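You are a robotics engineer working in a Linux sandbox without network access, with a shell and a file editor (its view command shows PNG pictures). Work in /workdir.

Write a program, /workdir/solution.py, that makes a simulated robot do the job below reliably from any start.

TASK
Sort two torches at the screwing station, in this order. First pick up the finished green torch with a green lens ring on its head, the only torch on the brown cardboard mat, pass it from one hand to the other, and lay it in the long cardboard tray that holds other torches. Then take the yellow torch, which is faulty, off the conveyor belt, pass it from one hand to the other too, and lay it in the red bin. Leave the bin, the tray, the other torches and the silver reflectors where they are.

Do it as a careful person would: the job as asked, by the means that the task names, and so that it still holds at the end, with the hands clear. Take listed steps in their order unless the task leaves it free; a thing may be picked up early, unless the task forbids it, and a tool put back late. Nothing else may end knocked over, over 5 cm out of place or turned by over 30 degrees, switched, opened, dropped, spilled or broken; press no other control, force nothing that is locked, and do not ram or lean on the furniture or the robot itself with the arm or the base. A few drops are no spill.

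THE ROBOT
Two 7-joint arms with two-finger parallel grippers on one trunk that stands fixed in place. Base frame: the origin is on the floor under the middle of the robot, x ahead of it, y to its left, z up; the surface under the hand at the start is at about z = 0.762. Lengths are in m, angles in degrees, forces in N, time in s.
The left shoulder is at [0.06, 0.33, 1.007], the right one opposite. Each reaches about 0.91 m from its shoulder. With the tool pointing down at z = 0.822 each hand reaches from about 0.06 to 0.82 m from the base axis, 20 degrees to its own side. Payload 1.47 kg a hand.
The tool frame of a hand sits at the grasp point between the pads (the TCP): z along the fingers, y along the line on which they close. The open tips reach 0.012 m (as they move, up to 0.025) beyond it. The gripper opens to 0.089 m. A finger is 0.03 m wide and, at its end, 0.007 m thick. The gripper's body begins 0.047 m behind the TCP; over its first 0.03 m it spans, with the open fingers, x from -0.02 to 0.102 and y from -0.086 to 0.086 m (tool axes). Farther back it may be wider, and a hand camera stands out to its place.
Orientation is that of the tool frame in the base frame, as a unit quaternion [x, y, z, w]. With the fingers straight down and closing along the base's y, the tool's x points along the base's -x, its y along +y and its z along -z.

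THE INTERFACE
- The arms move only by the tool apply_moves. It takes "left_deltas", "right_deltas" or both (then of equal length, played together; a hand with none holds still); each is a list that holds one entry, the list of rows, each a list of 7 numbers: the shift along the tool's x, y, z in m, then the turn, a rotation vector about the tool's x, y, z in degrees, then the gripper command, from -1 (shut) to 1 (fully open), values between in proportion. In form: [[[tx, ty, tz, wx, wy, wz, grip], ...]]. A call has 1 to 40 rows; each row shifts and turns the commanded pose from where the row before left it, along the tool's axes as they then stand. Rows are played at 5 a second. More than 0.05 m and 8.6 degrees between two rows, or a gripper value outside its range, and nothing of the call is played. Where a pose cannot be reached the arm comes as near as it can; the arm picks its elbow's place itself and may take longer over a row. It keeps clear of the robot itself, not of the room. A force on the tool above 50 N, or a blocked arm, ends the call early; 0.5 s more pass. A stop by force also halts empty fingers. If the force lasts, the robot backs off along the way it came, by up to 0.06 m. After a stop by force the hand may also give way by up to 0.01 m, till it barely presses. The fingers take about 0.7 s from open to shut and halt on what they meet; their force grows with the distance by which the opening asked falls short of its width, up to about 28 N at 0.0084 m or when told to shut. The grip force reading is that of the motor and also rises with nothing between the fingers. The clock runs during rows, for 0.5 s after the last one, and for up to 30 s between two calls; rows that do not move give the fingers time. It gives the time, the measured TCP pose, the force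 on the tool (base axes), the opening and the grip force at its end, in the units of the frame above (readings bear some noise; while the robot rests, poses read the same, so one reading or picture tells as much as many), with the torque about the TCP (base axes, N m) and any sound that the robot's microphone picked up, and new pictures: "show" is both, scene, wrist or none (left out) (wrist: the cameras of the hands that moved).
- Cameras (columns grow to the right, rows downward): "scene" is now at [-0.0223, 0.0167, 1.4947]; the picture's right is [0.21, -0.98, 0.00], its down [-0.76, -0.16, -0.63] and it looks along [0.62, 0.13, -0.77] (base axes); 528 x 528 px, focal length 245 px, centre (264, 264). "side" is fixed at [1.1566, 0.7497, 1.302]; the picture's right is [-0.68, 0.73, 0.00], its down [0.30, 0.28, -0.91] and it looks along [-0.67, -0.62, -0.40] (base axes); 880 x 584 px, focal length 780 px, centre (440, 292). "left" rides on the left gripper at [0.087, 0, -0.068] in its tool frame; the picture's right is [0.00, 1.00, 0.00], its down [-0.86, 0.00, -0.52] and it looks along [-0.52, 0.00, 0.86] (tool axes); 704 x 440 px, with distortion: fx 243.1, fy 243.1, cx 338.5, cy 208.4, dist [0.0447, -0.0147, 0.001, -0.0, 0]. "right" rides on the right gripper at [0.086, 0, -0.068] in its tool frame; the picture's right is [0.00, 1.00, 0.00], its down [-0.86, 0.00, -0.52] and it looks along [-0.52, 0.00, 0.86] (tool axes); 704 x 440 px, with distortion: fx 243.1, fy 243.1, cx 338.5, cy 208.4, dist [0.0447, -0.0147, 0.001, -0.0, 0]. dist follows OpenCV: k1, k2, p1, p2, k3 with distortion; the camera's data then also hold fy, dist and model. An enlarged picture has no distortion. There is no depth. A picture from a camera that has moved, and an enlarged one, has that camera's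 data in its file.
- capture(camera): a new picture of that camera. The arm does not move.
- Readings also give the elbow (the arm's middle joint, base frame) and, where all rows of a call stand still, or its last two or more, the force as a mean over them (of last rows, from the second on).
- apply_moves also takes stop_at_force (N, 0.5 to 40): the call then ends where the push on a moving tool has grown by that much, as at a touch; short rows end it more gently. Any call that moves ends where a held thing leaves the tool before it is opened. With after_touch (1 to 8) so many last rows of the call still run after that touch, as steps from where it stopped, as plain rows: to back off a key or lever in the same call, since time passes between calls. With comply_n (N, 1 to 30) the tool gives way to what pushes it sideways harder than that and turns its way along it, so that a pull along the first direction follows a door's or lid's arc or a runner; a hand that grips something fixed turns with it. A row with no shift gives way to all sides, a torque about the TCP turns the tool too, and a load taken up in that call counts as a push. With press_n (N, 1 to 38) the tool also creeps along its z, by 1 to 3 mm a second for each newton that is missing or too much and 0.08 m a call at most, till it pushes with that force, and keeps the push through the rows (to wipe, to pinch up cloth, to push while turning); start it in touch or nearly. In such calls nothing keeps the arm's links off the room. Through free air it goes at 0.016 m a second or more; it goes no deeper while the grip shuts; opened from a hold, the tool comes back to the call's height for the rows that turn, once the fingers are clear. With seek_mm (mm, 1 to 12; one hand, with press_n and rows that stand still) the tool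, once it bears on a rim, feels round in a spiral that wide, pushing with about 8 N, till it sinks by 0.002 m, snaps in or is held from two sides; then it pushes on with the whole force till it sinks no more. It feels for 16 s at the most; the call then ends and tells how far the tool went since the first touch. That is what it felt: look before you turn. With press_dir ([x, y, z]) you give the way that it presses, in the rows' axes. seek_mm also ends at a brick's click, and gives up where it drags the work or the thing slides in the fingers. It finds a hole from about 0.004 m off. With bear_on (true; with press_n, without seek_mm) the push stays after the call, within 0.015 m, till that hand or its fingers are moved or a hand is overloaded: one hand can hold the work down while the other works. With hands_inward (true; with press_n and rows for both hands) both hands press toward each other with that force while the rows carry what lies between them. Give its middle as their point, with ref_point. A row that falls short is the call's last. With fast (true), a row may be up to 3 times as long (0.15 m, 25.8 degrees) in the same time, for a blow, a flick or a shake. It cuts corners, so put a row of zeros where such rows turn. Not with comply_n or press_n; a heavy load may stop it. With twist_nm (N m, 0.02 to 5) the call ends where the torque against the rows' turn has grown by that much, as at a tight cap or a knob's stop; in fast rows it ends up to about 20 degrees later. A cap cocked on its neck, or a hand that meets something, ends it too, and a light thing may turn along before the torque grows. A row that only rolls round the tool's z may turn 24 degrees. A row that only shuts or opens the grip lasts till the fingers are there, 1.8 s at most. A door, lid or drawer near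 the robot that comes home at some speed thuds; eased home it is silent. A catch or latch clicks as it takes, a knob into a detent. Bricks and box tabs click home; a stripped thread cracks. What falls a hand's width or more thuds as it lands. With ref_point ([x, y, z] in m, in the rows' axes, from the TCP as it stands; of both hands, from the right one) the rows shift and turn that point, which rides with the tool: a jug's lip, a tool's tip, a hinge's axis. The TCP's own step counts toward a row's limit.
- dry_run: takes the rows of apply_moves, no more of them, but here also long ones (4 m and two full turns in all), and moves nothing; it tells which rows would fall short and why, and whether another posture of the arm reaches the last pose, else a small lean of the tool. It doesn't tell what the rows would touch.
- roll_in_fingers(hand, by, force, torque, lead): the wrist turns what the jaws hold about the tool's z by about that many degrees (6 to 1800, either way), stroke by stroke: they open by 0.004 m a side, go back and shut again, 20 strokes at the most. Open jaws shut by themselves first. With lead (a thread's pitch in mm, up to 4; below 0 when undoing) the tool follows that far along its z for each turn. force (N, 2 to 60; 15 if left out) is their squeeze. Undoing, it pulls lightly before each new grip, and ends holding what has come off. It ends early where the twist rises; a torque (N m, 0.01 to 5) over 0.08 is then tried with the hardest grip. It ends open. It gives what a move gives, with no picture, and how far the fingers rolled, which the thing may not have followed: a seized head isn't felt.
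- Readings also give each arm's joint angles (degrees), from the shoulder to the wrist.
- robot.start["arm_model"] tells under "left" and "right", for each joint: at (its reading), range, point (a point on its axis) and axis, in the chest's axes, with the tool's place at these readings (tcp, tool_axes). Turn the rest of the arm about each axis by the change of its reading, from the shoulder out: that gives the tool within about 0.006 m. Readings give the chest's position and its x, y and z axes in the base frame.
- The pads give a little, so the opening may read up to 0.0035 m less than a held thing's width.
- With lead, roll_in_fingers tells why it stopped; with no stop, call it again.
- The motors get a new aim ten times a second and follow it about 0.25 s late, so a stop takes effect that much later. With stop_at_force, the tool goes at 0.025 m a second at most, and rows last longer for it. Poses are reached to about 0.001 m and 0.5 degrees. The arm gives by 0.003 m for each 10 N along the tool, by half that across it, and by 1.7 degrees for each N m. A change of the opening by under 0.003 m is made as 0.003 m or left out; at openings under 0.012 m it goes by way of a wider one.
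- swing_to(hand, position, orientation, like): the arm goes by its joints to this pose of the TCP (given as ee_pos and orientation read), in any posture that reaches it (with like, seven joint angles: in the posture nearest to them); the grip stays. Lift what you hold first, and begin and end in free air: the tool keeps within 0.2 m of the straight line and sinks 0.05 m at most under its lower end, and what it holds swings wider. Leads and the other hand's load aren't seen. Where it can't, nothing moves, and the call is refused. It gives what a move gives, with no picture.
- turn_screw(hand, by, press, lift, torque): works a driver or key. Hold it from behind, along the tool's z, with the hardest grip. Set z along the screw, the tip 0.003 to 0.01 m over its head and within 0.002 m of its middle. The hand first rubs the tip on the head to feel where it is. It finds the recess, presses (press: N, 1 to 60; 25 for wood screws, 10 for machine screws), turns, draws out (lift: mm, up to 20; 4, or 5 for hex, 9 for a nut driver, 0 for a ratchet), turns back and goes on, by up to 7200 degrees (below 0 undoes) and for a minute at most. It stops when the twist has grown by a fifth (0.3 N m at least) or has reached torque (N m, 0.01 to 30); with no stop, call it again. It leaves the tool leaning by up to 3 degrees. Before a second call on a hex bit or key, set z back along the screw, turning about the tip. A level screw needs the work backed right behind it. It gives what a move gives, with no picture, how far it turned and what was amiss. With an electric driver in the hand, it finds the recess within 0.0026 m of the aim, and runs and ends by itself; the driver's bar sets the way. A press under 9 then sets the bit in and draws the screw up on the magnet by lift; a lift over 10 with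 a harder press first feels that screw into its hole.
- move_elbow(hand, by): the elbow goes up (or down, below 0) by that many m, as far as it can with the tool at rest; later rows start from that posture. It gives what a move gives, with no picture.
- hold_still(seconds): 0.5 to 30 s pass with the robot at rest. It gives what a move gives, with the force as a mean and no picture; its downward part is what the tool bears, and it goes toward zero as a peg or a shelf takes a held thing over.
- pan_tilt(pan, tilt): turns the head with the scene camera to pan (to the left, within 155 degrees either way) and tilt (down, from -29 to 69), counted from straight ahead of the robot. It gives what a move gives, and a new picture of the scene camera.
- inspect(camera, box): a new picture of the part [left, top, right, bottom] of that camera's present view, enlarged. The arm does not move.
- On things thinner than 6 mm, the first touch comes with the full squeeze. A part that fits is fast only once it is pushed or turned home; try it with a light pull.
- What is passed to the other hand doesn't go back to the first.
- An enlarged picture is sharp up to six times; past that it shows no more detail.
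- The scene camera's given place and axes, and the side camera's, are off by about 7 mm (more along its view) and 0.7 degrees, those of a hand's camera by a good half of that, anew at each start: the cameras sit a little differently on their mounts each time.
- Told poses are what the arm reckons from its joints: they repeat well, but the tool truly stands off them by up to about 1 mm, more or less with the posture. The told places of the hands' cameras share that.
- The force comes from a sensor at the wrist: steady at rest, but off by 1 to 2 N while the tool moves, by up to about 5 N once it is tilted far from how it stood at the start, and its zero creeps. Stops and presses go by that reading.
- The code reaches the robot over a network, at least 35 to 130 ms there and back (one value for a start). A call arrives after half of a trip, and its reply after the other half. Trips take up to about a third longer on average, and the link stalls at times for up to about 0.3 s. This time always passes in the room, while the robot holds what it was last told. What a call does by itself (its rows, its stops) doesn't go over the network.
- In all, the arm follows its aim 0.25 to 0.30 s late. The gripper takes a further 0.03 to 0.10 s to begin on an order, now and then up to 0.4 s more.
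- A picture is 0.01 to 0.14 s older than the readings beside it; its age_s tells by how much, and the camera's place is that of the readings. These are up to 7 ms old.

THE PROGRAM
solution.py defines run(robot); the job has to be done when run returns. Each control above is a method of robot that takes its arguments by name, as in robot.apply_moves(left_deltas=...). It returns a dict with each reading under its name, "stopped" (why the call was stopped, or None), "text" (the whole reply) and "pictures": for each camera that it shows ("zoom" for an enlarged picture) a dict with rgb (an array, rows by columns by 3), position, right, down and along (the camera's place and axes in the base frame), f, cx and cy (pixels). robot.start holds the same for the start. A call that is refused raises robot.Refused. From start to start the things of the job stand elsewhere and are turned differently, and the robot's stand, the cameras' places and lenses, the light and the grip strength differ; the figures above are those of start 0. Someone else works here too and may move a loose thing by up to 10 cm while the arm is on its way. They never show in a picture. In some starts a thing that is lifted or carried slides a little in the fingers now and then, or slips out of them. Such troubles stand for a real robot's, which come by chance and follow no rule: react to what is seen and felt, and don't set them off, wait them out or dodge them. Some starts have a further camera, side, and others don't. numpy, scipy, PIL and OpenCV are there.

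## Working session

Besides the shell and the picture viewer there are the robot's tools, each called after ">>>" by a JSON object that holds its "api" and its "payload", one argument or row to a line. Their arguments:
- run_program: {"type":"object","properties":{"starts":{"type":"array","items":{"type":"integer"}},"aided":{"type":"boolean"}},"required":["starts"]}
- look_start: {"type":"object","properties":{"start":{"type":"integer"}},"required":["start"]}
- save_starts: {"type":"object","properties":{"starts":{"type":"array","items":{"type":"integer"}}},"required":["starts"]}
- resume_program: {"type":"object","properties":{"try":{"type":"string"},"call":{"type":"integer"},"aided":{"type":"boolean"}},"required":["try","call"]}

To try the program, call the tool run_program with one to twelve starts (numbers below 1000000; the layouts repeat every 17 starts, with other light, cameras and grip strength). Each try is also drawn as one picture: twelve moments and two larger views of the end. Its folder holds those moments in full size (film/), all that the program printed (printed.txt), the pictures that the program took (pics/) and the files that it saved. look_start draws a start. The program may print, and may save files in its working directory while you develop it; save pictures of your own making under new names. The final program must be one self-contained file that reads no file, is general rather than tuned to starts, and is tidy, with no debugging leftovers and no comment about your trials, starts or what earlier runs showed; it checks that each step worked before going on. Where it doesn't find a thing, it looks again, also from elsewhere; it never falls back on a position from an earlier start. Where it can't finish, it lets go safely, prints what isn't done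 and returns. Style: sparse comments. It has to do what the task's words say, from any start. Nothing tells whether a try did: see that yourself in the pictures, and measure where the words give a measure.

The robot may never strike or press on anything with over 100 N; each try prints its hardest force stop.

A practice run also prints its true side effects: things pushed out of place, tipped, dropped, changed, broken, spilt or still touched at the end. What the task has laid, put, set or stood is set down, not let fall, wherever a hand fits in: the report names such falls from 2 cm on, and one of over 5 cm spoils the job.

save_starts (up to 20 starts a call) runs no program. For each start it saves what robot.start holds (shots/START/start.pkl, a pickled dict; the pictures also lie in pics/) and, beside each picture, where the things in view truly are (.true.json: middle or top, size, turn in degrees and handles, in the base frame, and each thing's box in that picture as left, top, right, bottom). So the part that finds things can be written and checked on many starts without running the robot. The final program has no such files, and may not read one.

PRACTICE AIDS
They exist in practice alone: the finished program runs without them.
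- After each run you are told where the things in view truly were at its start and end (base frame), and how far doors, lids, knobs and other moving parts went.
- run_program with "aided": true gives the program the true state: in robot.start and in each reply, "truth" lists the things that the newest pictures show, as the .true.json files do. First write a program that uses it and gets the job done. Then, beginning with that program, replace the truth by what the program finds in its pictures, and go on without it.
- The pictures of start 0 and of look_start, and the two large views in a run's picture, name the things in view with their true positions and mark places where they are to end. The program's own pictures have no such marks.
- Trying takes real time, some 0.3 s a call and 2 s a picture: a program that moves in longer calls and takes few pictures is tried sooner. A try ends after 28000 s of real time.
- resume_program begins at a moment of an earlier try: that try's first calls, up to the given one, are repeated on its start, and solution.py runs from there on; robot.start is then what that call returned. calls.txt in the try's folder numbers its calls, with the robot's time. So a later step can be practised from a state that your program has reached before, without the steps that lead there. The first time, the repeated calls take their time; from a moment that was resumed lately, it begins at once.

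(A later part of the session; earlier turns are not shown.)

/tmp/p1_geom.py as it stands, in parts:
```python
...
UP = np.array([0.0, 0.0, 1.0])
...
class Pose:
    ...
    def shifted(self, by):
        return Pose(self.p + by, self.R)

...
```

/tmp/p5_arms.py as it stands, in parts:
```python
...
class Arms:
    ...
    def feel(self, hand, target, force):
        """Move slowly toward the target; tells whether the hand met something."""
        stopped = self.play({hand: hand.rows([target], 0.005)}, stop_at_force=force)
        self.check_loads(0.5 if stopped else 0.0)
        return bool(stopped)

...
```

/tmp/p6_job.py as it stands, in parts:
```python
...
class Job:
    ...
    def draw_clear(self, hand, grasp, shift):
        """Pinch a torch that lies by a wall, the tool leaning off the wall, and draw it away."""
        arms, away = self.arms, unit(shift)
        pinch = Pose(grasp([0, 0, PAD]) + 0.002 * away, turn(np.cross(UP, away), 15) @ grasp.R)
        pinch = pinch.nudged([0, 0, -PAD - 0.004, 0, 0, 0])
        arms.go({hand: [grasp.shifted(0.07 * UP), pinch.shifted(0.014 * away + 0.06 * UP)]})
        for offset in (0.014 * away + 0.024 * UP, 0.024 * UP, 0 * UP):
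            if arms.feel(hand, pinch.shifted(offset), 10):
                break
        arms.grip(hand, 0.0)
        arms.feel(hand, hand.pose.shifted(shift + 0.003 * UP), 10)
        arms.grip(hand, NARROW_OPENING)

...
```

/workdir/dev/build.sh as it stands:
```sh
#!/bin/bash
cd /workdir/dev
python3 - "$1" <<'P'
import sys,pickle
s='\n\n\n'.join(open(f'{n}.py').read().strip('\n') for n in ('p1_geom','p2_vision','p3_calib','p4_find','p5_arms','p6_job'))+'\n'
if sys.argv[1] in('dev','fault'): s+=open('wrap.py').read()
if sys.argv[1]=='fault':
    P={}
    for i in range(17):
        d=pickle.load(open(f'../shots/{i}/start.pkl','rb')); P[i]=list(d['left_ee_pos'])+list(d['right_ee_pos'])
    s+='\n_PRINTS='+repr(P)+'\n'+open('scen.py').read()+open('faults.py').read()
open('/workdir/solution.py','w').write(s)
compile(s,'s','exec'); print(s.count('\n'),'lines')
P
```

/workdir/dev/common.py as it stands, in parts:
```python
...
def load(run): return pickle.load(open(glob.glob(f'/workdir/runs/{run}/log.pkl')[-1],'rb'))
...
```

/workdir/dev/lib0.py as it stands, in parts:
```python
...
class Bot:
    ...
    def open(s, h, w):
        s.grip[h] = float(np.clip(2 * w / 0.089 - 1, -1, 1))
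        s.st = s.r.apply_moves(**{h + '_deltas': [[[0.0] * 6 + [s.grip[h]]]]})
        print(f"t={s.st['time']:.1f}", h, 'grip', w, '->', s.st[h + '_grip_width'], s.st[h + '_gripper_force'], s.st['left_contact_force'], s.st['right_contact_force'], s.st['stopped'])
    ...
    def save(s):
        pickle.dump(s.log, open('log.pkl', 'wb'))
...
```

```bash
cd /workdir; cut -c1-230 runs/014_start4/log.txt | head -150
```

```text
#1 pic 0 left run/run/survey
#2 pic 1 right run/run/survey
#3 pic 2 left run/run/survey/prepare
#4 pic 3 right run/run/survey/prepare
#5 t=5.8 24 l [0.42 0.22 1.06] [ 22 -30  -2 132  -6  66  22] w 0.0888 F [-0.7, -0.2, -0.1] 
#5 t=5.8 24 r [ 0.421 -0.219  1.06 ] [ 38 -31 -15 132 -14  67  29] w 0.0888 F [-0.1, -0.2, 0.0] 
#6 pic 4 left run/run/survey/prepare
#7 pic 5 right run/run/survey/prepare
#8 pic 6 scene <module>/run/run/survey
    find tray True [0.463 0.249 0.762] yaw 2 err [15.  0.] 1.2 share 0.73 85
#9 pic 7 left run/run/survey
    follow tray True [0.448 0.247 0.762] yaw 2 err [ 0. -2.] 0.8 share 0.66 252
    find red bin True [ 0.435 -0.158  0.762] yaw 5 err [23. -8.] 1.0 share 1.00 45
#10 pic 8 right run/run/survey
    follow red bin True [ 0.413 -0.15   0.762] yaw 5 err [ 1. -0.] 0.5 share 1.00 123
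#11 pic 9 scene run/run/sort/locate
    find green torch True [ 0.495 -0.04   0.786] yaw 0 err [21. -5.  1.] 0.3 share 1.00 33
#12 t=10.6 8 r [ 0.434 -0.04   0.97 ] [ 40 -10   2 132 -21  43  57] w 0.0888 F [0.0, 0.0, 0.1] 
#13 pic 10 right sort/look_over
    follow green torch True [ 0.474 -0.034  0.786] yaw 0 err [0. 1. 1.] 0.2 share 1.00 107
#14 t=13.2 7 r [ 0.43  -0.034  0.865] [ 40   8  -1 125   1  47  38] w 0.06 F [-0.2, 0.0, 0.3] 
#15 pic 11 right still_there
    still_there [ 0.473 -0.035  0.785] yaw 0 err [-1.  0. -0.] 0.0
#16 t=14.1 1 r [ 0.428 -0.035  0.852] [ 40   9  -1 126   0  45  39] w 0.06 F [-0.2, -0.2, -0.1] 
#17 t=17.2 12 r [ 0.428 -0.035  0.792] [ 43  17  -4 128   2  36  37] w 0.06 F [-0.1, -0.3, 0.0] 
#18 pic 12 right still_there
    still_there [ 0.474 -0.035  0.785] yaw -0 err [-0. -0.  0.] -0.1
#19 t=18.9 1 r [ 0.428 -0.035  0.792] [ 43  17  -4 128   2  36  37] w 0.0412 F [0.0, -0.3, 0.0] 
#20 t=20.9 7 r [ 0.428 -0.035  0.95 ] [ 42   1  -4 118   0  61  39] w 0.0412 F [-0.4, 0.1, -1.6] 
#21 t=24.8 16 l [0.514 0.145 0.99 ] [ 32  24 -45 124  92 109 -52] w 0.07 F [-0.7, -0.8, 0.2] 
#21 t=24.8 16 r [ 0.473 -0.035  0.991] [ 25  12 -18 133  98  89 -54] w 0.0412 F [-0.2, 0.4, -1.1] 
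#22 pic 13 right hand_over/measure_hold
#23 pic 14 left hand_over/measure_hold
    hold right [-52.211  16.909 -10.199   1.   ] [ 0.525 -0.028  0.991] yaw -10 err [6. 0. 0.] 41.6
#24 t=26.8 4 l [0.543 0.036 0.992] [ 35  34 -37 108  98 109 -46] w 0.07 F [-1.2, -0.8, 0.3] 
#25 pic 15 right hand_over/measure_hold
#26 pic 16 left hand_over/measure_hold
    hold right [-45.758  13.445  -6.78    1.   ] [ 0.518 -0.027  0.99 ] yaw -7 err [ 0.  1. -1.] 33.1
#27 t=29.8 11 l [ 0.528 -0.016  0.991] [ 41  29 -34 114 104  99 -47] w 0.07 F [-0.8, -1.2, 0.1] 
#28 t=31.6 1 l [ 0.528 -0.016  0.991] [ 41  29 -34 114 104  99 -46] w 0.0432 F [-0.6, -1.5, 0.4] 
#29 t=32.8 1 r [ 0.473 -0.035  0.99 ] [ 24  12 -18 133  98  89 -54] w 0.0704 F [-0.5, 0.3, 0.1] 
#30 t=36.6 15 r [ 0.421 -0.22   1.061] [  9 -30   8 132   1  66  16] w 0.0704 F [0.2, -0.2, -0.2] 
#31 t=38.1 4 l [0.51  0.028 0.98 ] [ 52  15 -44 120  84  78 -38] w 0.0432 F [-1.0, -0.9, 0.0] 
  FAULT drop green ('hover', 'travel') left [ 0.528 -0.016  0.99 ]
  TRUTH moved reject bin [0.412, -0.15, 0.792] 94.0 [0.408, -0.161, 0.792] 88.0
#32 t=39.1 1 l [0.511 0.028 0.981] [ 52  14 -44 120  84  78 -38] w 0.0672 F [-0.6, -1.0, 0.0] 
#33 t=40.3 1 l [0.511 0.028 0.981] [ 52  15 -44 120  84  78 -38] w 0.0 F [-0.6, -0.8, 0.2] 
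#34 t=41.9 hold_still l [0.511 0.028 0.981] [ 52  15 -44 120  84  78 -38] w 0.0 F [-0.6, -1.0, 0.1] 
#34 t=41.9 hold_still r [ 0.421 -0.22   1.062] [  9 -30   8 132   1  66  16] w 0.0704 F [-0.3, 0.0, 0.0] 
#35 t=44.7 11 l [0.42  0.22  1.061] [ 37 -30 -14 132 -13  67  28] w 0.0 F [-0.2, -0.5, -0.5] 
#35 t=44.7 11 r [ 0.419 -0.22   1.06 ] [  9 -30   8 132   1  66  16] w 0.0704 F [-0.2, 0.2, 0.0] 
#36 t=45.7 move_elbow l [0.42  0.22  1.061] [ 37 -30 -14 132 -13  67  28] w 0.0 F [-0.1, -0.4, -0.2] 
#36 t=45.7 move_elbow r [ 0.419 -0.22   1.06 ] [  9 -30   8 132   1  66  16] w 0.0704 F [-0.3, 0.2, 0.0] 
#37 t=46.6 move_elbow l [0.42  0.22  1.061] [ 37 -30 -14 132 -13  67  28] w 0.0 F [-0.5, -0.4, -0.3] 
#37 t=46.6 move_elbow r [ 0.419 -0.22   1.06 ] [  9 -30   8 132   1  66  16] w 0.0704 F [-0.2, 0.2, 0.0] 
#38 t=49.6 8 l [0.441 0.017 1.03 ] [ 41  -9   4 122 -19  53  55] w 0.0888 F [-0.3, -0.3, 0.1] 
#39 pic 17 left sort/look_over
    follow green torch False [0.501 0.018 0.785] yaw -4 err [  9. 100.  -2.] 21.7 share 0.00 87
    find green torch True [ 0.493 -0.082  0.789] yaw -15 err [1. 0. 2.] 10.9 share 0.82 90
#40 t=52.1 5 r [ 0.419 -0.322  1.059] [  5 -33  -2 135  -2  66   3] w 0.0704 F [-0.2, 0.1, -0.1] 
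#41 t=53.8 5 l [ 0.433 -0.081  1.03 ] [ 44   5  10 106 -22  58  64] w 0.0888 F [-0.6, -0.6, 0.0] 
#42 pic 18 left sort/look_over
    follow green torch False [ 0.493 -0.082  0.789] yaw -15 err [1. 0. 2.] 10.9 share 0.82 88
    find green torch True [ 0.492 -0.084  0.79 ] yaw -14 err [ 0. -2.  3.] 12.4 share 0.95 87
    follow red bin True [ 0.409 -0.162  0.762] yaw -2 err [ 1. -1.] 0.3 share 1.00 107
#43 t=57.5 8 l [ 0.455 -0.073  0.87 ] [ 40  24   7 102  -4  54  35] w 0.052 F [-0.4, -0.3, 0.4] 
#44 pic 19 left still_there
    still_there [ 0.493 -0.083  0.792] yaw -14 err [ 1. -1.  5.] 12.3
#45 t=59.0 3 l [ 0.459 -0.054  0.864] [ 28  19  12 113  14  42  16] w 0.052 F [-0.6, -0.3, 0.3] 
#46 t=61.3 8 l [ 0.459 -0.054  0.829] [ 28  23  12 114  14  38  15] w 0.052 F [-0.6, -0.4, 0.4] 
#47 t=62.5 3 l [ 0.455 -0.067  0.828] [ 30  24  12 113  14  37  17] w 0.052 F [-0.2, 0.0, 0.0] 
#48 t=63.8 5 l [ 0.456 -0.068  0.825] [ 30  24  13 114  14  37  16] w 0.052 F [-0.4, -0.1, 0.2] stopped in row 4 (left hand): the force on the tool changed by as much as was asked; the commanded pose now lies on the row's line, as
#49 t=64.9 hold_still l [ 0.455 -0.067  0.825] [ 30  24  13 114  14  37  17] w 0.052 F [-0.7, -0.5, 0.3] 
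#49 t=64.9 hold_still r [ 0.419 -0.322  1.059] [  5 -33  -2 135  -2  66   3] w 0.0704 F [0.1, 0.2, -0.1] 
#50 t=66.1 1 l [ 0.457 -0.068  0.83 ] [ 30  24  13 113  14  37  16] w 0.0 F [-1.8, 1.1, 7.4] 
#51 t=67.3 7 l [ 0.459 -0.053  0.827] [ 28  23  13 115  14  37  15] w 0.0 F [-0.2, 0.0, 1.3] stopped in row 4 (left hand): the held thing left the tool; the commanded pose is now the measured one
#52 t=68.4 hold_still l [ 0.459 -0.053  0.827] [ 28  23  13 115  14  37  15] w 0.0 F [-0.8, -0.4, 0.2] 
#52 t=68.4 hold_still r [ 0.419 -0.322  1.059] [  5 -33  -2 135  -2  66   3] w 0.0704 F [0.1, 0.1, 0.0] 
#53 t=69.6 1 l [ 0.459 -0.053  0.827] [ 28  23  13 115  14  37  15] w 0.0524 F [-0.6, -0.1, 0.0] 
    draw_clear
#54 t=71.2 5 l [ 0.459 -0.052  0.95 ] [ 27  12  13 107  13  55  19] w 0.0524 F [-0.6, -0.3, -0.4] 
#55 t=73.3 6 l [ 0.433 -0.084  1.03 ] [ 41   5  14 106 -22  58  65] w 0.0888 F [-0.6, -0.1, -0.4] 
#56 pic 20 left sort/look_over
    follow green torch True [ 0.492 -0.093  0.791] yaw -9 err [ 0. -1.  4.] 11.6 share 0.92 87
    follow red bin True [ 0.411 -0.167  0.762] yaw -3 err [ 2. -0.] -0.4 share 1.00 107
#57 t=76.0 7 l [ 0.499 -0.093  0.873] [34 33 13 88 -8 61 40] w 0.052 F [-0.6, -0.4, -0.2] 
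#58 pic 21 left still_there
    still_there [ 0.491 -0.093  0.788] yaw -10 err [-1. -1.  1.] 11.3
#59 t=77.5 3 l [ 0.503 -0.075  0.864] [ 21  27  20 102   6  44  25] w 0.052 F [-0.7, 0.0, -0.2] 
#60 t=79.7 8 l [ 0.503 -0.075  0.827] [ 22  31  19 104   6  40  24] w 0.052 F [-0.8, -0.7, -0.2] 
  TRUTH moved reject bin [0.409, -0.167, 0.792] 87.0 [0.408, -0.174, 0.792] 83.0
#61 t=80.9 3 l [ 0.5   -0.089  0.828] [ 23  32  19 102   5  40  26] w 0.052 F [-0.6, 0.3, -0.1] 
#62 t=82.3 5 l [ 0.501 -0.089  0.826] [ 23  32  19 102   5  39  25] w 0.052 F [-0.5, 0.1, 1.3] stopped in row 4 (left hand): the force on the tool changed by as much as was asked; the commanded pose now lies on the row's line, as 
#63 t=83.3 hold_still l [ 0.5   -0.088  0.826] [ 23  32  19 102   5  40  26] w 0.052 F [-1.0, -0.2, 0.5] 
#63 t=83.3 hold_still r [ 0.419 -0.322  1.059] [  5 -33  -2 135  -2  66   3] w 0.0704 F [0.1, 0.0, -0.4] 
#64 t=84.8 1 l [ 0.502 -0.09   0.835] [ 23  31  19 102   5  40  26] w 0.0 F [-1.6, 1.7, 10.9] 
#65 t=86.5 7 l [ 0.505 -0.075  0.833] [ 22  30  19 104   6  40  24] w 0.0 F [-0.4, -0.2, 0.8] stopped in row 4 (left hand): the held thing left the tool; the commanded pose is now the measured one
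#66 t=87.6 hold_still l [ 0.505 -0.075  0.833] [ 22  30  19 104   6  40  24] w 0.0 F [-0.6, 0.0, 0.8] 
#66 t=87.6 hold_still r [ 0.419 -0.322  1.059] [  5 -33  -2 135  -2  66   3] w 0.0704 F [0.0, 0.0, -0.3] 
#67 t=88.8 1 l [ 0.505 -0.075  0.833] [ 22  30  19 104   6  40  24] w 0.052 F [-0.7, -0.4, 0.3] 
    draw_clear
#68 t=90.4 5 l [ 0.504 -0.075  0.95 ] [21 21 20 97  7 56 26] w 0.052 F [-1.0, -0.5, -0.1] 
#69 t=92.9 6 l [ 0.432 -0.093  1.03 ] [ 37   7  19 104 -24  59  66] w 0.0888 F [-0.5, 0.1, -0.1] 
#70 pic 22 left sort/look_over
    follow green torch True [ 0.493 -0.096  0.79 ] yaw -9 err [ 0. -2.  3.] 11.6 share 0.95 86
    follow red bin True [ 0.41  -0.174  0.762] yaw -7 err [ 2. -0.] -0.4 share 1.00 109
#71 t=95.6 7 l [ 0.5   -0.097  0.871] [ 30  34  18  87 -11  61  41] w 0.052 F [-0.6, -0.3, -0.1] 
#72 pic 23 left still_there
    still_there [ 0.492 -0.095  0.788] yaw -10 err [-1. -1.  1.] 11.4
#73 t=96.9 3 l [ 0.503 -0.077  0.865] [ 18  28  24 102   3  45  27] w 0.052 F [-1.1, -0.6, 0.0] 
#74 t=99.1 8 l [ 0.503 -0.076  0.829] [ 18  32  23 104   2  40  27] w 0.052 F [-0.5, 0.0, 0.0] 
#75 t=100.6 4 l [ 0.501 -0.091  0.828] [ 20  33  23 102   1  40  29] w 0.052 F [-0.4, 0.3, 0.1] 
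#76 t=101.9 5 l [ 0.501 -0.092  0.827] [ 20  33  23 102   1  39  28] w 0.052 F [-0.7, -0.4, 1.1] stopped in row 4 (left hand): the force on the tool changed by as much as was asked; the commanded pose now lies on the row's line, a
#77 t=103.0 hold_still l [ 0.501 -0.09   0.826] [ 20  33  23 102   1  39  28] w 0.052 F [-0.7, -0.5, 0.0] 
#77 t=103.0 hold_still r [ 0.419 -0.322  1.059] [  5 -33  -2 135  -2  66   3] w 0.0704 F [-0.1, 0.0, -0.2] 
#78 t=104.6 1 l [ 0.503 -0.091  0.835] [ 20  32  23 102   1  40  28] w 0.0 F [-1.9, 1.5, 10.7] 
#79 t=106.4 7 l [ 0.506 -0.073  0.832] [ 18  31  23 104   2  40  26] w 0.0 F [-1.0, -0.5, 0.3] stopped in row 5 (left hand): the held thing left the tool; the commanded pose is now the measured one
#80 t=107.5 hold_still l [ 0.506 -0.073  0.832] [ 18  31  23 104   2  40  26] w 0.0 F [-0.7, -0.4, 0.3] 
#80 t=107.5 hold_still r [ 0.419 -0.322  1.059] [  5 -33  -2 135  -2  66   3] w 0.0704 F [0.0, 0.0, -0.5] 
#81 t=108.7 1 l [ 0.507 -0.073  0.832] [ 18  31  23 104   2  40  26] w 0.052 F [-0.6, -0.2, -0.2] 
    draw_clear
#82 t=110.4 5 l [ 0.506 -0.073  0.95 ] [17 22 25 96  5 56 27] w 0.052 F [-0.9, -0.5, -0.1] 
#83 t=112.6 6 l [ 0.432 -0.095  1.03 ] [ 33   8  23 103 -24  60  66] w 0.0888 F [-0.3, -0.1, 0.0] 
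#84 pic 24 left sort/look_over
    follow green torch True [ 0.495 -0.098  0.791] yaw -9 err [-0. -2.  4.] 11.5 share 0.90 88
    follow red bin True [ 0.41  -0.174  0.762] yaw -9 err [2. 0.] 0.1 share 1.00 110
#85 t=114.8 6 l [ 0.502 -0.1    0.873] [ 28  35  22  86 -14  61  43] w 0.052 F [-0.4, -0.2, 0.3] 
#86 pic 25 left still_there
    still_there [ 0.494 -0.097  0.788] yaw -10 err [-1. -1.  1.] 11.4
#87 t=116.2 3 l [ 0.506 -0.079  0.864] [ 14  30  28 101  -1  45  29] w 0.052 F [-0.9, -0.1, -0.1] 
#88 t=118.5 8 l [ 0.505 -0.079  0.826] [ 15  33  27 103  -2  40  29] w 0.052 F [-0.6, -0.2, 0.1] 
#89 t=119.7 3 l [ 0.502 -0.093  0.828] [ 17  34  27 101  -3  40  31] w 0.052 F [-0.6, -0.4, -0.1] 
#90 t=121.0 5 l [ 0.502 -0.094  0.827] [ 17  34  27 101  -2  40  31] w 0.052 F [0.0, -0.2, 1.4] stopped in row 3 (left hand): the force on the tool changed by as much as was asked; the commanded pose now lies on the row's line, as
#91 t=122.0 hold_still l [ 0.502 -0.093  0.827] [ 17  34  27 101  -2  40  31] w 0.052 F [-0.3, -0.2, 0.3] 
#91 t=122.0 hold_still r [ 0.419 -0.322  1.059] [  5 -33  -2 135  -2  66   3] w 0.0704 F [-0.2, 0.0, -0.3] 
#92 t=123.9 1 l [ 0.504 -0.094  0.835] [ 17  34  27 101  -2  40  31] w 0.0 F [-2.4, 1.3, 11.3] 
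#93 t=125.8 7 l [ 0.507 -0.072  0.832] [ 15  32  27 104  -1  40  28] w 0.0 F [0.0, -0.4, 0.5] stopped in row 6 (left hand): the held thing left the tool; the commanded pose is now the measured one
#94 t=126.9 hold_still l [ 0.507 -0.072  0.832] [ 14  32  27 104  -1  40  28] w 0.0 F [-0.3, -0.2, 0.3] 
#94 t=126.9 hold_still r [ 0.419 -0.322  1.059] [  5 -33  -2 135  -2  66   3] w 0.0704 F [-0.3, 0.2, -0.3] 
#95 t=128.1 1 l [ 0.508 -0.071  0.831] [ 15  32  27 104  -1  40  28] w 0.0516 F [-0.5, -0.6, 0.3] 
    draw_clear
#96 t=129.8 5 l [ 0.507 -0.072  0.95 ] [13 23 29 96  2 56 29] w 0.052 F [-0.8, -0.1, 0.0] 
#97 t=132.0 6 l [ 0.433 -0.097  1.031] [ 30   8  27 103 -26  60  67] w 0.0888 F [-0.6, -0.3, 0.1] 
#98 pic 26 left sort/look_over
    follow green torch True [ 0.495 -0.099  0.79 ] yaw -10 err [ 0. -2.  3.] 11.4 share 0.92 87
    follow red bin True [ 0.41  -0.173  0.762] yaw -10 err [2. 0.] 0.2 share 1.00 110
#99 t=135.3 7 l [ 0.503 -0.101  0.873] [ 25  36  25  86 -16  62  44] w 0.052 F [-0.5, -0.3, -0.5] 
#100 pic 27 left still_there
    still_there [ 0.494 -0.098  0.788] yaw -10 err [-1. -1.  1.] 11.2
#101 t=137.5 3 l [ 0.505 -0.08   0.863] [ 10  31  34 101  -6  45  32] w 0.052 F [-0.7, -0.5, 0.0] 
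```

```bash
cd /workdir; cut -c1-170 runs/014_start4/log.txt | sed -n 150,260p; grep -n "def draw_clear" -A22 dev/bak2/p6_job.py
```

```text
#101 t=137.5 3 l [ 0.505 -0.08   0.863] [ 10  31  34 101  -6  45  32] w 0.052 F [-0.7, -0.5, 0.0] 
#102 t=140.6 8 l [ 0.506 -0.079  0.828] [ 11  35  32 102  -7  40  32] w 0.052 F [-0.8, -0.6, 0.4] 
#103 t=141.8 3 l [ 0.503 -0.093  0.828] [ 13  36  32 100  -7  41  34] w 0.0516 F [-0.5, -0.1, -0.1] 
#104 t=143.1 5 l [ 0.503 -0.095  0.826] [ 13  36  32 101  -7  40  33] w 0.052 F [-1.1, -0.7, 1.0] stopped in row 4 (left hand): the force on the tool changed by as much a
#105 t=144.2 hold_still l [ 0.503 -0.094  0.826] [ 13  36  32 100  -7  41  34] w 0.052 F [-0.4, -0.1, 0.4] 
#105 t=144.2 hold_still r [ 0.419 -0.322  1.059] [  5 -33  -2 135  -2  66   3] w 0.0704 F [0.0, -0.1, -0.1] 
#106 t=145.4 1 l [ 0.505 -0.095  0.834] [ 13  35  32 101  -7  40  33] w 0.0 F [-2.2, 2.3, 11.3] 
#107 t=146.8 7 l [ 0.508 -0.074  0.831] [ 10  34  32 103  -6  40  31] w 0.0 F [0.5, 0.1, 2.8] stopped in row 5 (left hand): the held thing left the tool; the commanded po
#108 t=147.9 hold_still l [ 0.508 -0.074  0.831] [ 10  34  32 103  -6  40  31] w 0.0 F [-0.2, -0.6, 0.1] 
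#108 t=147.9 hold_still r [ 0.419 -0.322  1.059] [  5 -33  -2 135  -2  66   3] w 0.0704 F [0.0, -0.1, -0.2] 
#109 t=149.1 1 l [ 0.508 -0.074  0.831] [ 10  34  32 103  -6  40  31] w 0.0524 F [-0.9, -0.5, -0.1] 
    draw_clear
#110 t=150.7 5 l [ 0.508 -0.074  0.95 ] [ 8 24 35 96 -1 56 31] w 0.0524 F [-0.3, -0.2, -0.5] 
#111 t=153.0 6 l [ 0.434 -0.098  1.031] [ 25   9  33 102 -27  60  68] w 0.0888 F [-0.5, -0.5, -0.2] 
#112 pic 28 left sort/look_over
    follow green torch True [ 0.496 -0.104  0.791] yaw -9 err [-0. -2.  4.] 11.6 share 0.90 88
    follow red bin True [ 0.411 -0.175  0.762] yaw -10 err [ 2. -0.] -0.5 share 1.00 110
#113 t=155.7 7 l [ 0.503 -0.105  0.872] [ 21  39  32  84 -21  64  47] w 0.052 F [-0.4, -0.4, 0.0] 
#114 pic 29 left still_there
    still_there [ 0.495 -0.103  0.788] yaw -10 err [-1. -1.  1.] 11.4
#115 t=157.2 3 l [ 0.506 -0.085  0.864] [  6  34  39 100 -11  46  36] w 0.052 F [-0.5, -0.5, 0.0] 
#116 t=159.4 8 l [ 0.506 -0.084  0.829] [  7  37  37 102 -12  41  36] w 0.052 F [-0.4, -0.6, -0.1] 
#117 t=160.7 3 l [ 0.504 -0.099  0.829] [ 10  38  36 100 -12  41  38] w 0.052 F [-0.5, 0.0, -0.3] 
#118 t=161.9 5 l [ 0.505 -0.099  0.827] [ 10  38  36  99 -13  41  38] w 0.052 F [0.1, 0.1, 0.6] stopped in row 4 (left hand): the force on the tool changed by as much as 
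#119 t=163.0 hold_still l [ 0.504 -0.098  0.826] [ 10  38  36  99 -12  42  37] w 0.052 F [-0.9, -0.6, -0.2] 
#119 t=163.0 hold_still r [ 0.419 -0.322  1.059] [  4 -34  -2 135  -2  66   3] w 0.0704 F [-0.2, 0.0, 0.0] 
#120 t=164.2 1 l [ 0.505 -0.1    0.835] [ 10  38  36  99 -12  42  37] w 0.0 F [-2.8, 1.0, 11.9] 
#121 t=165.7 7 l [ 0.508 -0.088  0.833] [  8  37  36 101 -12  41  36] w 0.0 F [-0.7, -0.3, 0.5] stopped in row 3 (left hand): the held thing left the tool; the commanded 
#122 t=166.8 hold_still l [ 0.508 -0.089  0.833] [  8  37  36 101 -12  41  36] w 0.0 F [-0.6, -0.2, 0.5] 
#122 t=166.8 hold_still r [ 0.419 -0.322  1.059] [  4 -34  -2 135  -2  66   3] w 0.0704 F [-0.1, 0.0, -0.1] 
#123 t=168.0 1 l [ 0.508 -0.088  0.833] [  8  37  36 101 -12  41  36] w 0.052 F [-0.9, -0.4, 0.1] 
    draw_clear
#124 t=169.6 5 l [ 0.508 -0.088  0.95 ] [ 6 28 40 93 -6 56 35] w 0.052 F [-0.1, 0.0, -0.3] 
#125 t=171.9 6 l [ 0.435 -0.103  1.031] [ 22  10  36 101 -28  61  69] w 0.0888 F [-0.5, -0.4, -0.2] 
#126 pic 30 left sort/look_over
    follow green torch True [ 0.497 -0.104  0.789] yaw -9 err [-0. -1.  2.] 11.5 share 0.95 86
    follow red bin True [ 0.412 -0.176  0.762] yaw -12 err [ 2. -1.] 0.3 share 1.00 112
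#127 t=174.6 7 l [ 0.504 -0.106  0.871] [ 19  40  35  84 -24  64  48] w 0.052 F [-0.4, -0.4, -0.4] 
#128 pic 31 left still_there
    still_there [ 0.495 -0.104  0.788] yaw -10 err [-2. -1.  1.] 11.4
#129 t=176.1 3 l [ 0.507 -0.086  0.865] [  4  35  42  99 -14  46  38] w 0.052 F [-0.3, 0.0, -0.1] 
#130 t=178.3 8 l [ 0.507 -0.086  0.828] [  5  38  40 101 -15  41  38] w 0.052 F [-0.5, -0.3, -0.3] 
#131 t=179.6 3 l [ 0.504 -0.099  0.828] [  8  39  39  99 -16  42  39] w 0.052 F [-0.5, 0.0, 0.1] 
#132 t=180.8 5 l [ 0.505 -0.1    0.826] [  7  40  40  99 -17  42  40] w 0.052 F [0.2, -0.8, 1.2] stopped in row 4 (left hand): the force on the tool changed by as much as
#133 t=181.9 hold_still l [ 0.505 -0.1    0.827] [  7  40  40  99 -17  42  40] w 0.052 F [-0.6, 0.0, 0.2] 
#133 t=181.9 hold_still r [ 0.419 -0.322  1.059] [  4 -34  -2 135  -2  66   3] w 0.0704 F [-0.2, 0.2, -0.4] 
#134 t=183.1 1 l [ 0.505 -0.101  0.835] [  6  39  41  99 -17  42  40] w 0.0 F [-2.7, 1.5, 11.7] 
#135 t=185.1 7 l [ 0.509 -0.077  0.831] [  3  38  41 102 -16  41  38] w 0.0 F [-0.3, -0.7, 0.3] stopped in row 6 (left hand): the held thing left the tool; the commanded 
#136 t=186.2 hold_still l [ 0.51  -0.077  0.831] [  3  38  41 102 -16  41  38] w 0.0 F [-0.2, -0.4, 0.3] 
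#136 t=186.2 hold_still r [ 0.419 -0.322  1.059] [  4 -34  -2 135  -2  66   3] w 0.0704 F [-0.3, 0.1, -0.3] 
#137 t=187.4 1 l [ 0.51  -0.077  0.831] [  3  38  41 102 -16  41  38] w 0.052 F [-0.2, -0.6, 0.0] 
    draw_clear
#138 t=189.1 5 l [ 0.509 -0.076  0.95 ] [ 0 28 46 95 -9 56 36] w 0.052 F [-0.5, -0.4, -0.6] 
#139 t=191.3 6 l [ 0.436 -0.104  1.03 ] [ 17  11  42 100 -30  62  70] w 0.0888 F [-0.4, -0.4, -0.1] 
#140 pic 32 left sort/look_over
    follow green torch True [ 0.5   -0.09   0.791] yaw -10 err [-0.  2.  4.] -12.0 share 0.99 87
    follow red bin True [ 0.413 -0.177  0.762] yaw -13 err [ 2. -1.] 0.2 share 1.00 114
#141 t=194.0 7 l [ 0.507 -0.091  0.872] [ 15  40  39  86 -26  64  48] w 0.06 F [-0.2, -0.2, 0.0] 
#142 pic 33 left still_there
    still_there [ 0.499 -0.089  0.788] yaw -10 err [-1.  3.  1.] -11.9
#143 t=195.0 1 l [ 0.507 -0.091  0.862] [ 14  40  38  87 -27  62  49] w 0.06 F [-0.3, -0.2, -0.2] 
#144 t=198.2 13 l [ 0.507 -0.091  0.8  ] [ 15  45  37  89 -31  56  51] w 0.06 F [-0.3, -0.4, -0.1] 
#145 pic 34 left still_there
    still_there [ 0.499 -0.09   0.787] yaw -10 err [-1.  2.  0.] -11.8
#146 t=200.1 1 l [ 0.507 -0.091  0.8  ] [ 15  45  37  89 -31  56  51] w 0.0396 F [-0.6, -0.4, -0.2] 
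#147 t=201.9 6 l [ 0.507 -0.091  0.95 ] [ 15  35  40  79 -23  74  46] w 0.0396 F [-0.6, 0.0, -1.9] 
#148 t=204.4 9 l [0.458 0.159 0.951] [-16  -8  38 127   5  59  21] w 0.0396 F [-0.4, -0.4, -1.6] 
#149 pic 35 left hover/measure_hold
    hold left [ 8.173 13.178 -3.809  1.   ] [0.451 0.159 0.937] yaw 2 err [-1.  1. -1.] -17.3
#150 pic 36 left <genexpr>/hover
    follow tray True [0.447 0.244 0.762] yaw 2 err [-1. -5.] 0.8 share 0.53 278
#151 t=205.8 2 l [0.457 0.157 0.907] [-16  -4  39 131   3  51  23] w 0.0396 F [-0.3, -0.4, -1.4] 
#152 pic 37 left hover/measure_hold
    hold left [ 7.863 13.932 -4.779  1.   ] [0.45  0.156 0.892] yaw 2 err [-1.  0. -2.] -16.4
#153 pic 38 left <genexpr>/hover
    follow tray True [0.447 0.244 0.762] yaw 2 err [-1. -5.] 0.8 share 0.64 217
#154 t=207.0 1 l [0.458 0.155 0.882] [-16   0  39 132   0  48  26] w 0.0396 F [-0.8, -0.3, -1.8] 
#155 t=211.2 23 l [0.459 0.156 0.804] [-13  12  36 135 -12  36  34] w 0.0392 F [-0.3, 0.1, -1.6] stopped in row 18 (left hand): the force on the tool changed by as much a
#156 t=212.3 hold_still l [0.459 0.156 0.804] [-13  12  36 135 -12  36  34] w 0.0392 F [-0.3, -0.1, -1.5] 
#156 t=212.3 hold_still r [ 0.419 -0.322  1.059] [  4 -34  -2 135  -2  66   3] w 0.0704 F [-0.2, 0.0, -0.4] 
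#157 t=213.3 1 l [0.459 0.156 0.804] [-13  12  36 136 -12  36  34] w 0.0512 F [-0.6, -0.4, -0.4] 
#158 t=215.1 6 l [0.458 0.157 0.95 ] [-14  -7  37 126   5  60  22] w 0.0512 F [-0.3, -0.1, -0.2] 
#159 t=217.2 5 l [0.392 0.155 1.03 ] [ -6 -42  32 144  16  53  16] w 0.0888 F [-0.3, -0.4, -0.2] 
#160 pic 39 left sort/look_over
    follow green torch False [0.451 0.156 0.789] yaw 2 err [-1. -2. -2.] -11.2 share 0.77 90
    find green torch True [0.452 0.159 0.793] yaw 1 err [0. 1. 2.] -11.8 share 0.95 88
#161 t=219.8 4 l [0.42  0.221 1.06 ] [-10 -32  23 132  11  66   8] w 0.0888 F [-0.3, -0.3, -0.1] 
#162 pic 40 scene run/run/sort/locate
    find yellow torch True [0.86  0.055 0.786] yaw 8 err [33. -1.  5.] 0.7 share 1.00 22
#163 t=223.6 12 l [0.76  0.054 0.968] [  7  42  27  70 -40  49  44] w 0.0888 F [-0.4, -0.3, -0.2] 
#164 pic 41 left sort/look_over
    follow yellow torch True [0.827 0.056 0.783] yaw 7 err [-0. -0.  2.] -0.3 share 0.97 98
#165 t=225.8 3 l [0.778 0.05  0.865] [ 11  56  24  60 -43  50  51] w 0.06 F [-0.4, -0.8, -0.3] 
#166 pic 42 left still_there
    still_there [0.826 0.056 0.781] yaw 7 err [-1.  0. -0.] -0.3
#167 t=227.5 1 l [0.776 0.05  0.851] [ 11  57  24  61 -43  49  52] w 0.06 F [-0.4, -0.5, -0.1] 
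#168 t=230.6 12 l [0.776 0.051 0.794] [ 12  62  21  61 -44  44  54] w 0.06 F [-0.4, -0.4, -0.6] 
#169 pic 43 left still_there
    still_there [0.826 0.056 0.781] yaw 7 err [-1.  0. -0.] -0.3
#170 t=232.5 1 l [0.776 0.051 0.794] [ 12  62  21  61 -44  44  54] w 0.0416 F [-0.9, -0.3, -0.1] 
#171 t=234.8 7 l [0.775 0.051 0.95 ] [ 12  52  27  53 -40  61  46] w 0.0416 F [-0.3, -0.4, -1.3] 
#172 t=236.6 5 l [0.625 0.007 0.969] [  8  35  35  76 -26  70  47] w 0.0416 F [-0.7, -0.3, -1.5] 
#172 t=236.6 5 r [ 0.435 -0.219  1.048] [ 11 -29  -1 136  14  59   6] w 0.0704 F [-0.2, -0.1, -0.1] 
  FAULT drop yellow ('hand_over', 'go') left [0.775 0.051 0.95 ]
#173 t=237.6 1 l [0.625 0.007 0.969] [  8  35  35  76 -26  70  47] w 0.0668 F [-0.2, -0.5, -0.2] 
#174 t=239.0 1 l [0.625 0.007 0.969] [  8  35  35  76 -26  70  47] w 0.0 F [-0.2, -0.6, -0.5] 
#175 t=240.6 hold_still l [0.625 0.007 0.969] [  8  35  35  76 -26  70  47] w 0.0 F [-0.3, -0.4, -0.5] 
#175 t=240.6 hold_still r [ 0.436 -0.219  1.048] [ 11 -29  -1 136  14  59   6] w 0.0704 F [-0.3, 0.1, -0.2] 
#176 t=243.4 10 l [0.42  0.22  1.061] [-16 -34  27 132  14  67   5] w 0.0 F [-0.6, -0.4, -0.1] 
#176 t=243.4 10 r [ 0.42  -0.22   1.061] [  8 -30   9 132   1  66  16] w 0.0704 F [-0.1, -0.2, 0.0] 
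#177 t=244.5 move_elbow l [0.42  0.22  1.061] [ -6 -32  20 132   8  66  10] w 0.0 F [-0.7, 0.0, -0.3] 
165:    def draw_clear(self, hand, torch, grasp):
166-        """Draw a torch away from the wall that it lies against, with shut fingers on its back."""
167-        arms = self.arms
168-        body = torch.pose(block(0.08, (-0.02, 0.02), (0.0,)))
169-        away = max((side * grasp.R[:, 1] for side in (1, -1)),
170-                   key=lambda way: min(box.clearance(body + 0.003 * way) for box in self.boxes))
171-        top = downward(torch.pose([-0.015, 0, 0]), grasp.yaw)
172-        arms.rise(hand)
173-        hand.opening = 0.0
174-        arms.travel(hand, top.shifted(UP * 0.09))
175-        torch.handled = True
176-        if arms.feel(hand, top.shifted(UP * 0.02), 5):
177-            arms.play({hand: hand.rows([hand.pose.shifted(0.035 * away)], 0.005)}, press_n=6)
178-
179-    def measure_hold(self, hand, *watchers):
180-        """Find how the torch lies in the fingers now; it can slide along them and swing."""
181-        views = [self.arms.look(other, past_load=False) for other in (hand, *watchers)]
182-        along, depth, tilt, ahead = hold_of(hand.load)
183-
184-        def fit(slide, droop):
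185-            grip = ORIGIN.shifted([-along - slide, 0, 0])
186-            model = Solid([grip(piece) for piece in hand.torch.model.shape], "plastic")
187-            guess = hand.pose * held_pose(0, (depth + PAD) / 2, tilt + droop, ahead)
```

```bash
cd /workdir; python3 - <<'P'
import pickle, numpy as np
from PIL import Image
L=pickle.load(open('runs/014_start4/log.pkl','rb'))
ims=[L[i]['pic']['rgb'] for i in (18,19,21,27)]
Image.fromarray(np.vstack([np.hstack(ims[:2]),np.hstack(ims[2:])])).save('/tmp/m4.png')
P
```

```text
(no output)
```

View /tmp/m4.png

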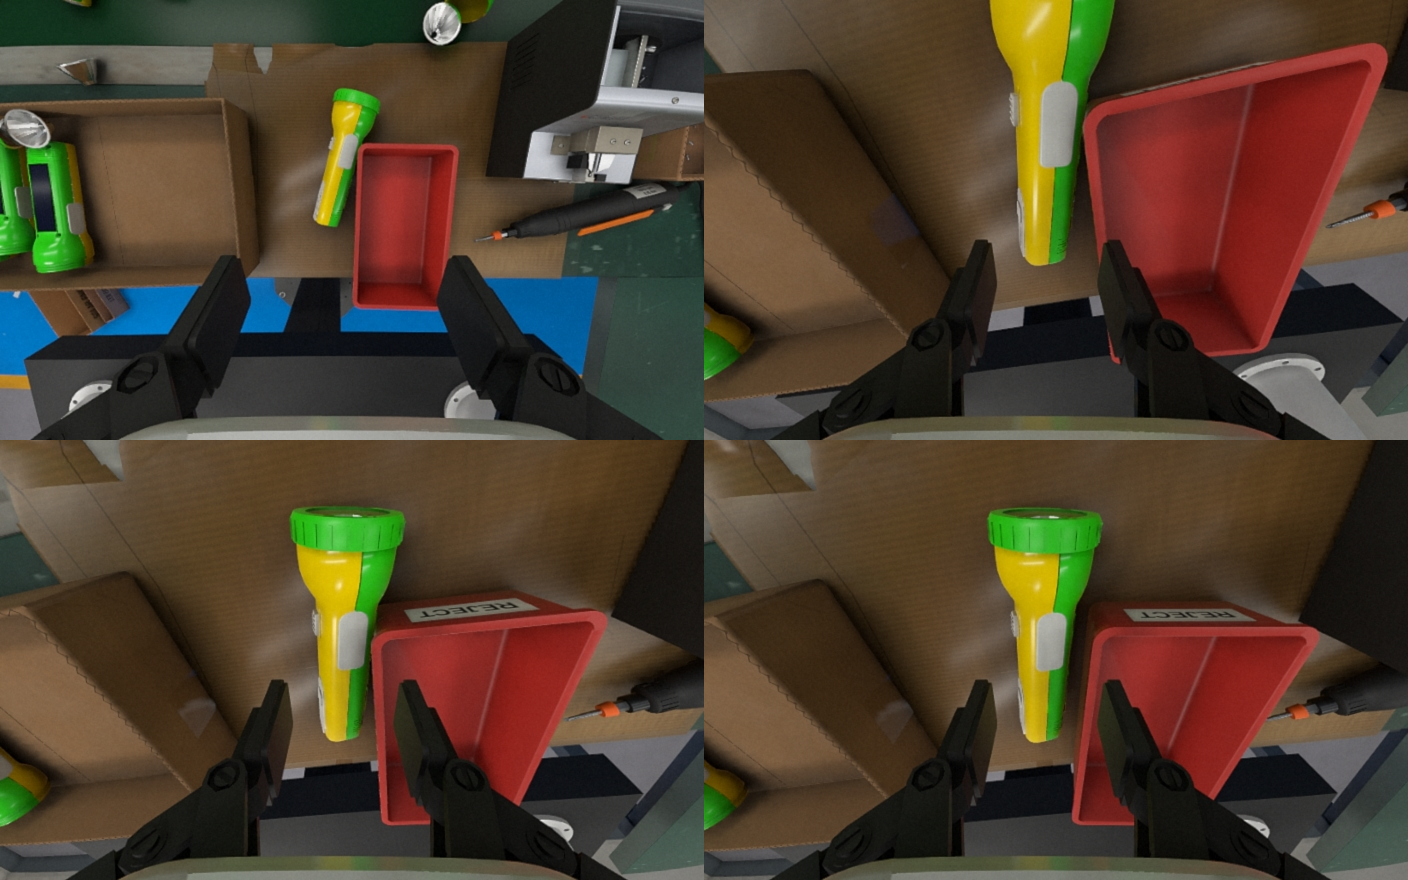

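```bash
cd /workdir; python3 - <<'P'
p='dev/p6_job.py'; s=open(p).read()
old="""        for offset in (0.014 * away + 0.024 * UP, 0.024 * UP, 0 * UP):
            if arms.feel(hand, pinch.shifted(offset), 10):
                break
"""
new="""        for off, up in ((0.014, 0.024), (-0.006, 0.024), (0.002, 0.022), (0.002, 0.0)):
            if arms.feel(hand, pinch.shifted(off * away + up * UP), 10) and up < 0.024:
                break
"""
assert old in s
open(p,'w').write(s.replace(old,new))
P
dev/build.sh fault
```

```text
1389 lines
```

>>> {"api": "run_program", "payload": {
  "starts": [4],
  "aided": true
}}

```text
start 4: the program ran to its end; ended at 183 s after 132 calls; force stops 0; side effects: none; picture: runs/015_start4/film.png
truly, at the start (base frame, m): green-ringed torch middle [0.474, -0.035, 0.785], turned -90.0 degrees; cardboard tray top [0.448, 0.249, 0.766], turned -89.0 degrees; unscrewed torch middle [0.827, 0.056, 0.781], turned -83.0 degrees; red reject bin top [0.412, -0.15, 0.765], turned 94.0 degrees; reject bin middle [0.412, -0.15, 0.792], turned 94.0 degrees; screwdriver bit middle [0.393, -0.315, 0.781], turned to -0.0 degrees (shut 0.0, open 360.0); cardboard tray middle [0.448, 0.249, 0.795], turned -89.0 degrees; fitted reflector middle [0.541, -0.035, 0.788], turned -90.0 degrees; lens ring middle [0.554, -0.035, 0.793], turned -90.0 degrees; screw feeder middle [0.558, -0.358, 0.832], turned -94.0 degrees; screwed torch middle [0.436, 0.302, 0.787], turned 92.0 degrees; feeder power switch middle [0.621, -0.407, 0.904], turned to 12.0 degrees (shut -12.0, open 12.0); reflector middle [0.538, 0.3, 0.796], turned 17.0 degrees; screwed torch middle [0.459, 0.366, 0.787], turned 92.0 degrees; reflector middle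 [0.663, -0.208, 0.771], turned -68.0 degrees; reflector middle [0.538, 0.339, 0.8], turned -32.0 degrees
truly, at the end (base frame, m): green-ringed torch middle [0.447, 0.16, 0.789], turned -90.0 degrees; cardboard tray top [0.448, 0.249, 0.766], turned -88.0 degrees; unscrewed torch middle [0.412, -0.15, 0.789], turned 94.0 degrees; red reject bin top [0.412, -0.152, 0.765], turned 93.0 degrees; torch switch middle [0.434, -0.149, 0.809], slid to -0.0 (shut 0.0, open 0.005); torch plug slider middle [0.35, -0.154, 0.795], slid to 0.0 (shut 0.0, open 0.016); cardboard tray middle [0.448, 0.249, 0.795], turned -88.0 degrees; screwed torch middle [0.436, 0.302, 0.787], turned 92.0 degrees; reject bin middle [0.412, -0.152, 0.792], turned 93.0 degrees; fitted reflector middle [0.513, 0.159, 0.791], turned -84.0 degrees; lens ring middle [0.527, 0.16, 0.796], turned -90.0 degrees; screwdriver bit middle [0.393, -0.315, 0.781], turned to -0.0 degrees (shut 0.0, open 360.0); reflector middle [0.537, 0.3, 0.796], turned 17.0 degrees; reflector middle [0.538, 0.339, 0.8], turned -32.0 degrees; screw middle [0.569, -0.38, 0.84], turned -133.0 degrees; screwed torch middle [0.459, 0.366, 0.787], turned 92.0 degrees
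truly, parts that move: screwdriver bit turns from 0 (shut) to 360 (open) degrees: -0 at the start, -0 to -0 on the way, -0 at the end; feeder power switch turns from -12 (shut) to 12 (open) degrees: 12 at the start, 12 to 12 on the way, 12 at the end; screwdriver lever turns from 0 (shut) to 4 (open) degrees: -0 at the start, -0 to -0 on the way, -0 at the end; green-ringed torch plug slider slides from 0 (shut) to 16 (open) mm: 0 at the start, 0 to 0 on the way, 0 at the end; green-ringed torch switch slides from 0 (shut) to 5 (open) mm: 0 at the start, 0 to 0 on the way, -0 at the end; direction switch slides from 0 (shut) to 6 (open) mm: 0 at the start, 0 to 0 on the way, 0 at the end; torch plug slider slides from 0 (shut) to 16 (open) mm: 0 at the start, 0 to 0 on the way, 0 at the end; torch switch slides from 0 (shut) to 5 (open) mm: -0 at the start, -0 to -0 on the way, -0 at the end
  FAULT drop green ('hover', 'travel') left [ 0.525 -0.015  0.99 ]
The green torch slipped out of the left hand; looking for it.
    find green torch True [ 0.495 -0.053  0.788] yaw -10 err [0. 0. 3.] 0.4 share 1.00 90
  FAULT drop yellow ('hand_over', 'go') left [0.776 0.051 0.95 ]
The yellow torch slipped out of the left hand; looking for it.
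    find yellow torch True [0.595 0.003 0.789] yaw 3 err [ 0. -1.  5.] 0.4 share 1.00 80
    draw_clear
scenario 4 unused [] calls 132 pics 45 t 183.3
```

```bash
cd /workdir; ls runs | tail -3; grep -n -B16 -A14 "draw_clear" runs/015_start4/log.txt | cut -c1-165; grep -n "def draw_clear" -A14 dev/p6_job.py
```

```text
014_start3
014_start4
015_start4
129-    follow red bin True [ 0.412 -0.153  0.762] yaw 4 err [-0. -1.] 0.6 share 0.91 85
130-#86 t=114.9 7 l [0.549 0.001 0.867] [25 29 10 95 -6 57 41] w 0.052 F [-0.5, -0.3, 0.4] 
131-#87 pic 32 left still_there
132-    still_there [0.594 0.004 0.787] yaw 4 err [-1.  0.  3.] 0.5
133-#88 t=115.9 1 l [0.549 0.002 0.854] [25 30 10 96 -6 55 41] w 0.052 F [-0.3, 0.1, -0.3] 
134-#89 t=118.9 12 l [0.55  0.001 0.804] [26 34  9 98 -7 49 42] w 0.052 F [-0.8, -0.9, 0.4] stopped in row 12 (left hand): the force on the tool changed by as much a
135-#90 t=120.0 hold_still l [0.55  0.001 0.804] [26 34  9 98 -7 49 42] w 0.052 F [-0.9, -0.3, -0.2] 
136-#90 t=120.0 hold_still r [ 0.42 -0.22  1.06] [  8 -30   9 132   1  66  16] w 0.0704 F [-0.1, 0.1, -0.3] 
137-#91 t=121.6 4 l [ 0.55  -0.018  0.858] [ 35  40   6  77 -16  74  50] w 0.052 F [-0.5, -0.2, 0.0] 
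138-#92 t=123.8 8 l [ 0.55  -0.018  0.822] [ 35  43   6  79 -16  70  51] w 0.052 F [-0.7, -0.1, -0.4] 
139-#93 t=125.2 4 l [0.549 0.002 0.823] [ 34  40   6  83 -16  68  49] w 0.052 F [0.0, -0.4, -0.1] 
140-#94 t=126.3 2 l [ 0.55  -0.007  0.82 ] [ 34  42   6  81 -16  69  50] w 0.052 F [-0.3, -0.1, -0.2] 
141-#95 t=127.9 5 l [ 0.55  -0.006  0.798] [ 34  43   5  83 -16  66  51] w 0.052 F [-0.5, -0.1, -0.3] 
142-#96 t=129.5 1 l [ 0.55  -0.006  0.799] [ 35  43   5  83 -16  66  51] w 0.0436 F [1.6, 0.5, 2.1] 
143-#97 t=131.8 4 l [ 0.551 -0.021  0.802] [ 36  45   6  79 -16  68  51] w 0.0436 F [-0.3, -0.2, -1.5] 
144-#98 t=132.9 1 l [ 0.551 -0.021  0.802] [ 36  45   6  79 -16  68  51] w 0.052 F [-0.2, 0.0, -0.6] 
145:    draw_clear
146-#99 t=134.8 6 l [ 0.55  -0.021  0.95 ] [ 36  37   6  66 -14  87  47] w 0.052 F [0.1, -0.2, -0.6] 
147-#100 t=137.0 6 l [0.534 0.005 1.03 ] [ 33   6   6 106 -18  52  48] w 0.0888 F [-0.8, -0.2, -0.4] 
148-#101 pic 33 left sort/look_over
149-    follow yellow torch True [ 0.595 -0.014  0.789] yaw 3 err [-1.  0.  5.] -0.5 share 1.00 84
150-    follow red bin True [ 0.412 -0.154  0.762] yaw 4 err [-0. -2.] 0.7 share 0.95 85
151-#102 t=139.8 7 l [ 0.551 -0.018  0.867] [30 31  7 92 -4 57 41] w 0.06 F [-0.7, 0.2, -0.4] 
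152-#103 pic 34 left still_there
153-    still_there [ 0.595 -0.014  0.787] yaw 4 err [-1.  0.  3.] -0.3
154-#104 t=140.8 1 l [ 0.55  -0.017  0.856] [30 31  7 93 -4 56 42] w 0.06 F [-0.6, -0.1, -0.2] 
155-#105 t=144.1 13 l [ 0.551 -0.016  0.796] [30 37  6 94 -5 49 42] w 0.06 F [-0.8, 0.1, 0.2] 
156-#106 pic 35 left still_there
157-    still_there [ 0.595 -0.013  0.785] yaw 4 err [-1.  1.  1.] -0.3
158-#107 t=146.0 1 l [ 0.551 -0.016  0.796] [30 37  6 94 -5 49 42] w 0.0416 F [-0.6, -0.3, 0.2] 
159-#108 t=148.0 7 l [ 0.549 -0.017  0.95 ] [30 27  7 84 -3 70 41] w 0.0416 F [-0.7, -0.5, -1.6] 
171:    def draw_clear(self, hand, grasp, shift):
172-        """Pinch a torch that lies by a wall, the tool leaning off the wall, and draw it away."""
173-        arms, away = self.arms, unit(shift)
174-        pinch = Pose(grasp([0, 0, PAD]) + 0.002 * away, turn(np.cross(UP, away), 15) @ grasp.R)
175-        pinch = pinch.nudged([0, 0, -PAD - 0.004, 0, 0, 0])
176-        arms.go({hand: [grasp.shifted(0.07 * UP), pinch.shifted(0.014 * away + 0.06 * UP)]})
177-        for off, up in ((0.014, 0.024), (-0.006, 0.024), (0.002, 0.022), (0.002, 0.0)):
178-            if arms.feel(hand, pinch.shifted(off * away + up * UP), 10) and up < 0.024:
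179-                break
180-        arms.grip(hand, 0.0)
181-        arms.feel(hand, hand.pose.shifted(shift + 0.003 * UP), 10)
182-        arms.grip(hand, NARROW_OPENING)
183-
184-    def pick(self, hand, torch, places):
185-        """One attempt; tells whether it worked. A standing torch is only laid flat."""
```

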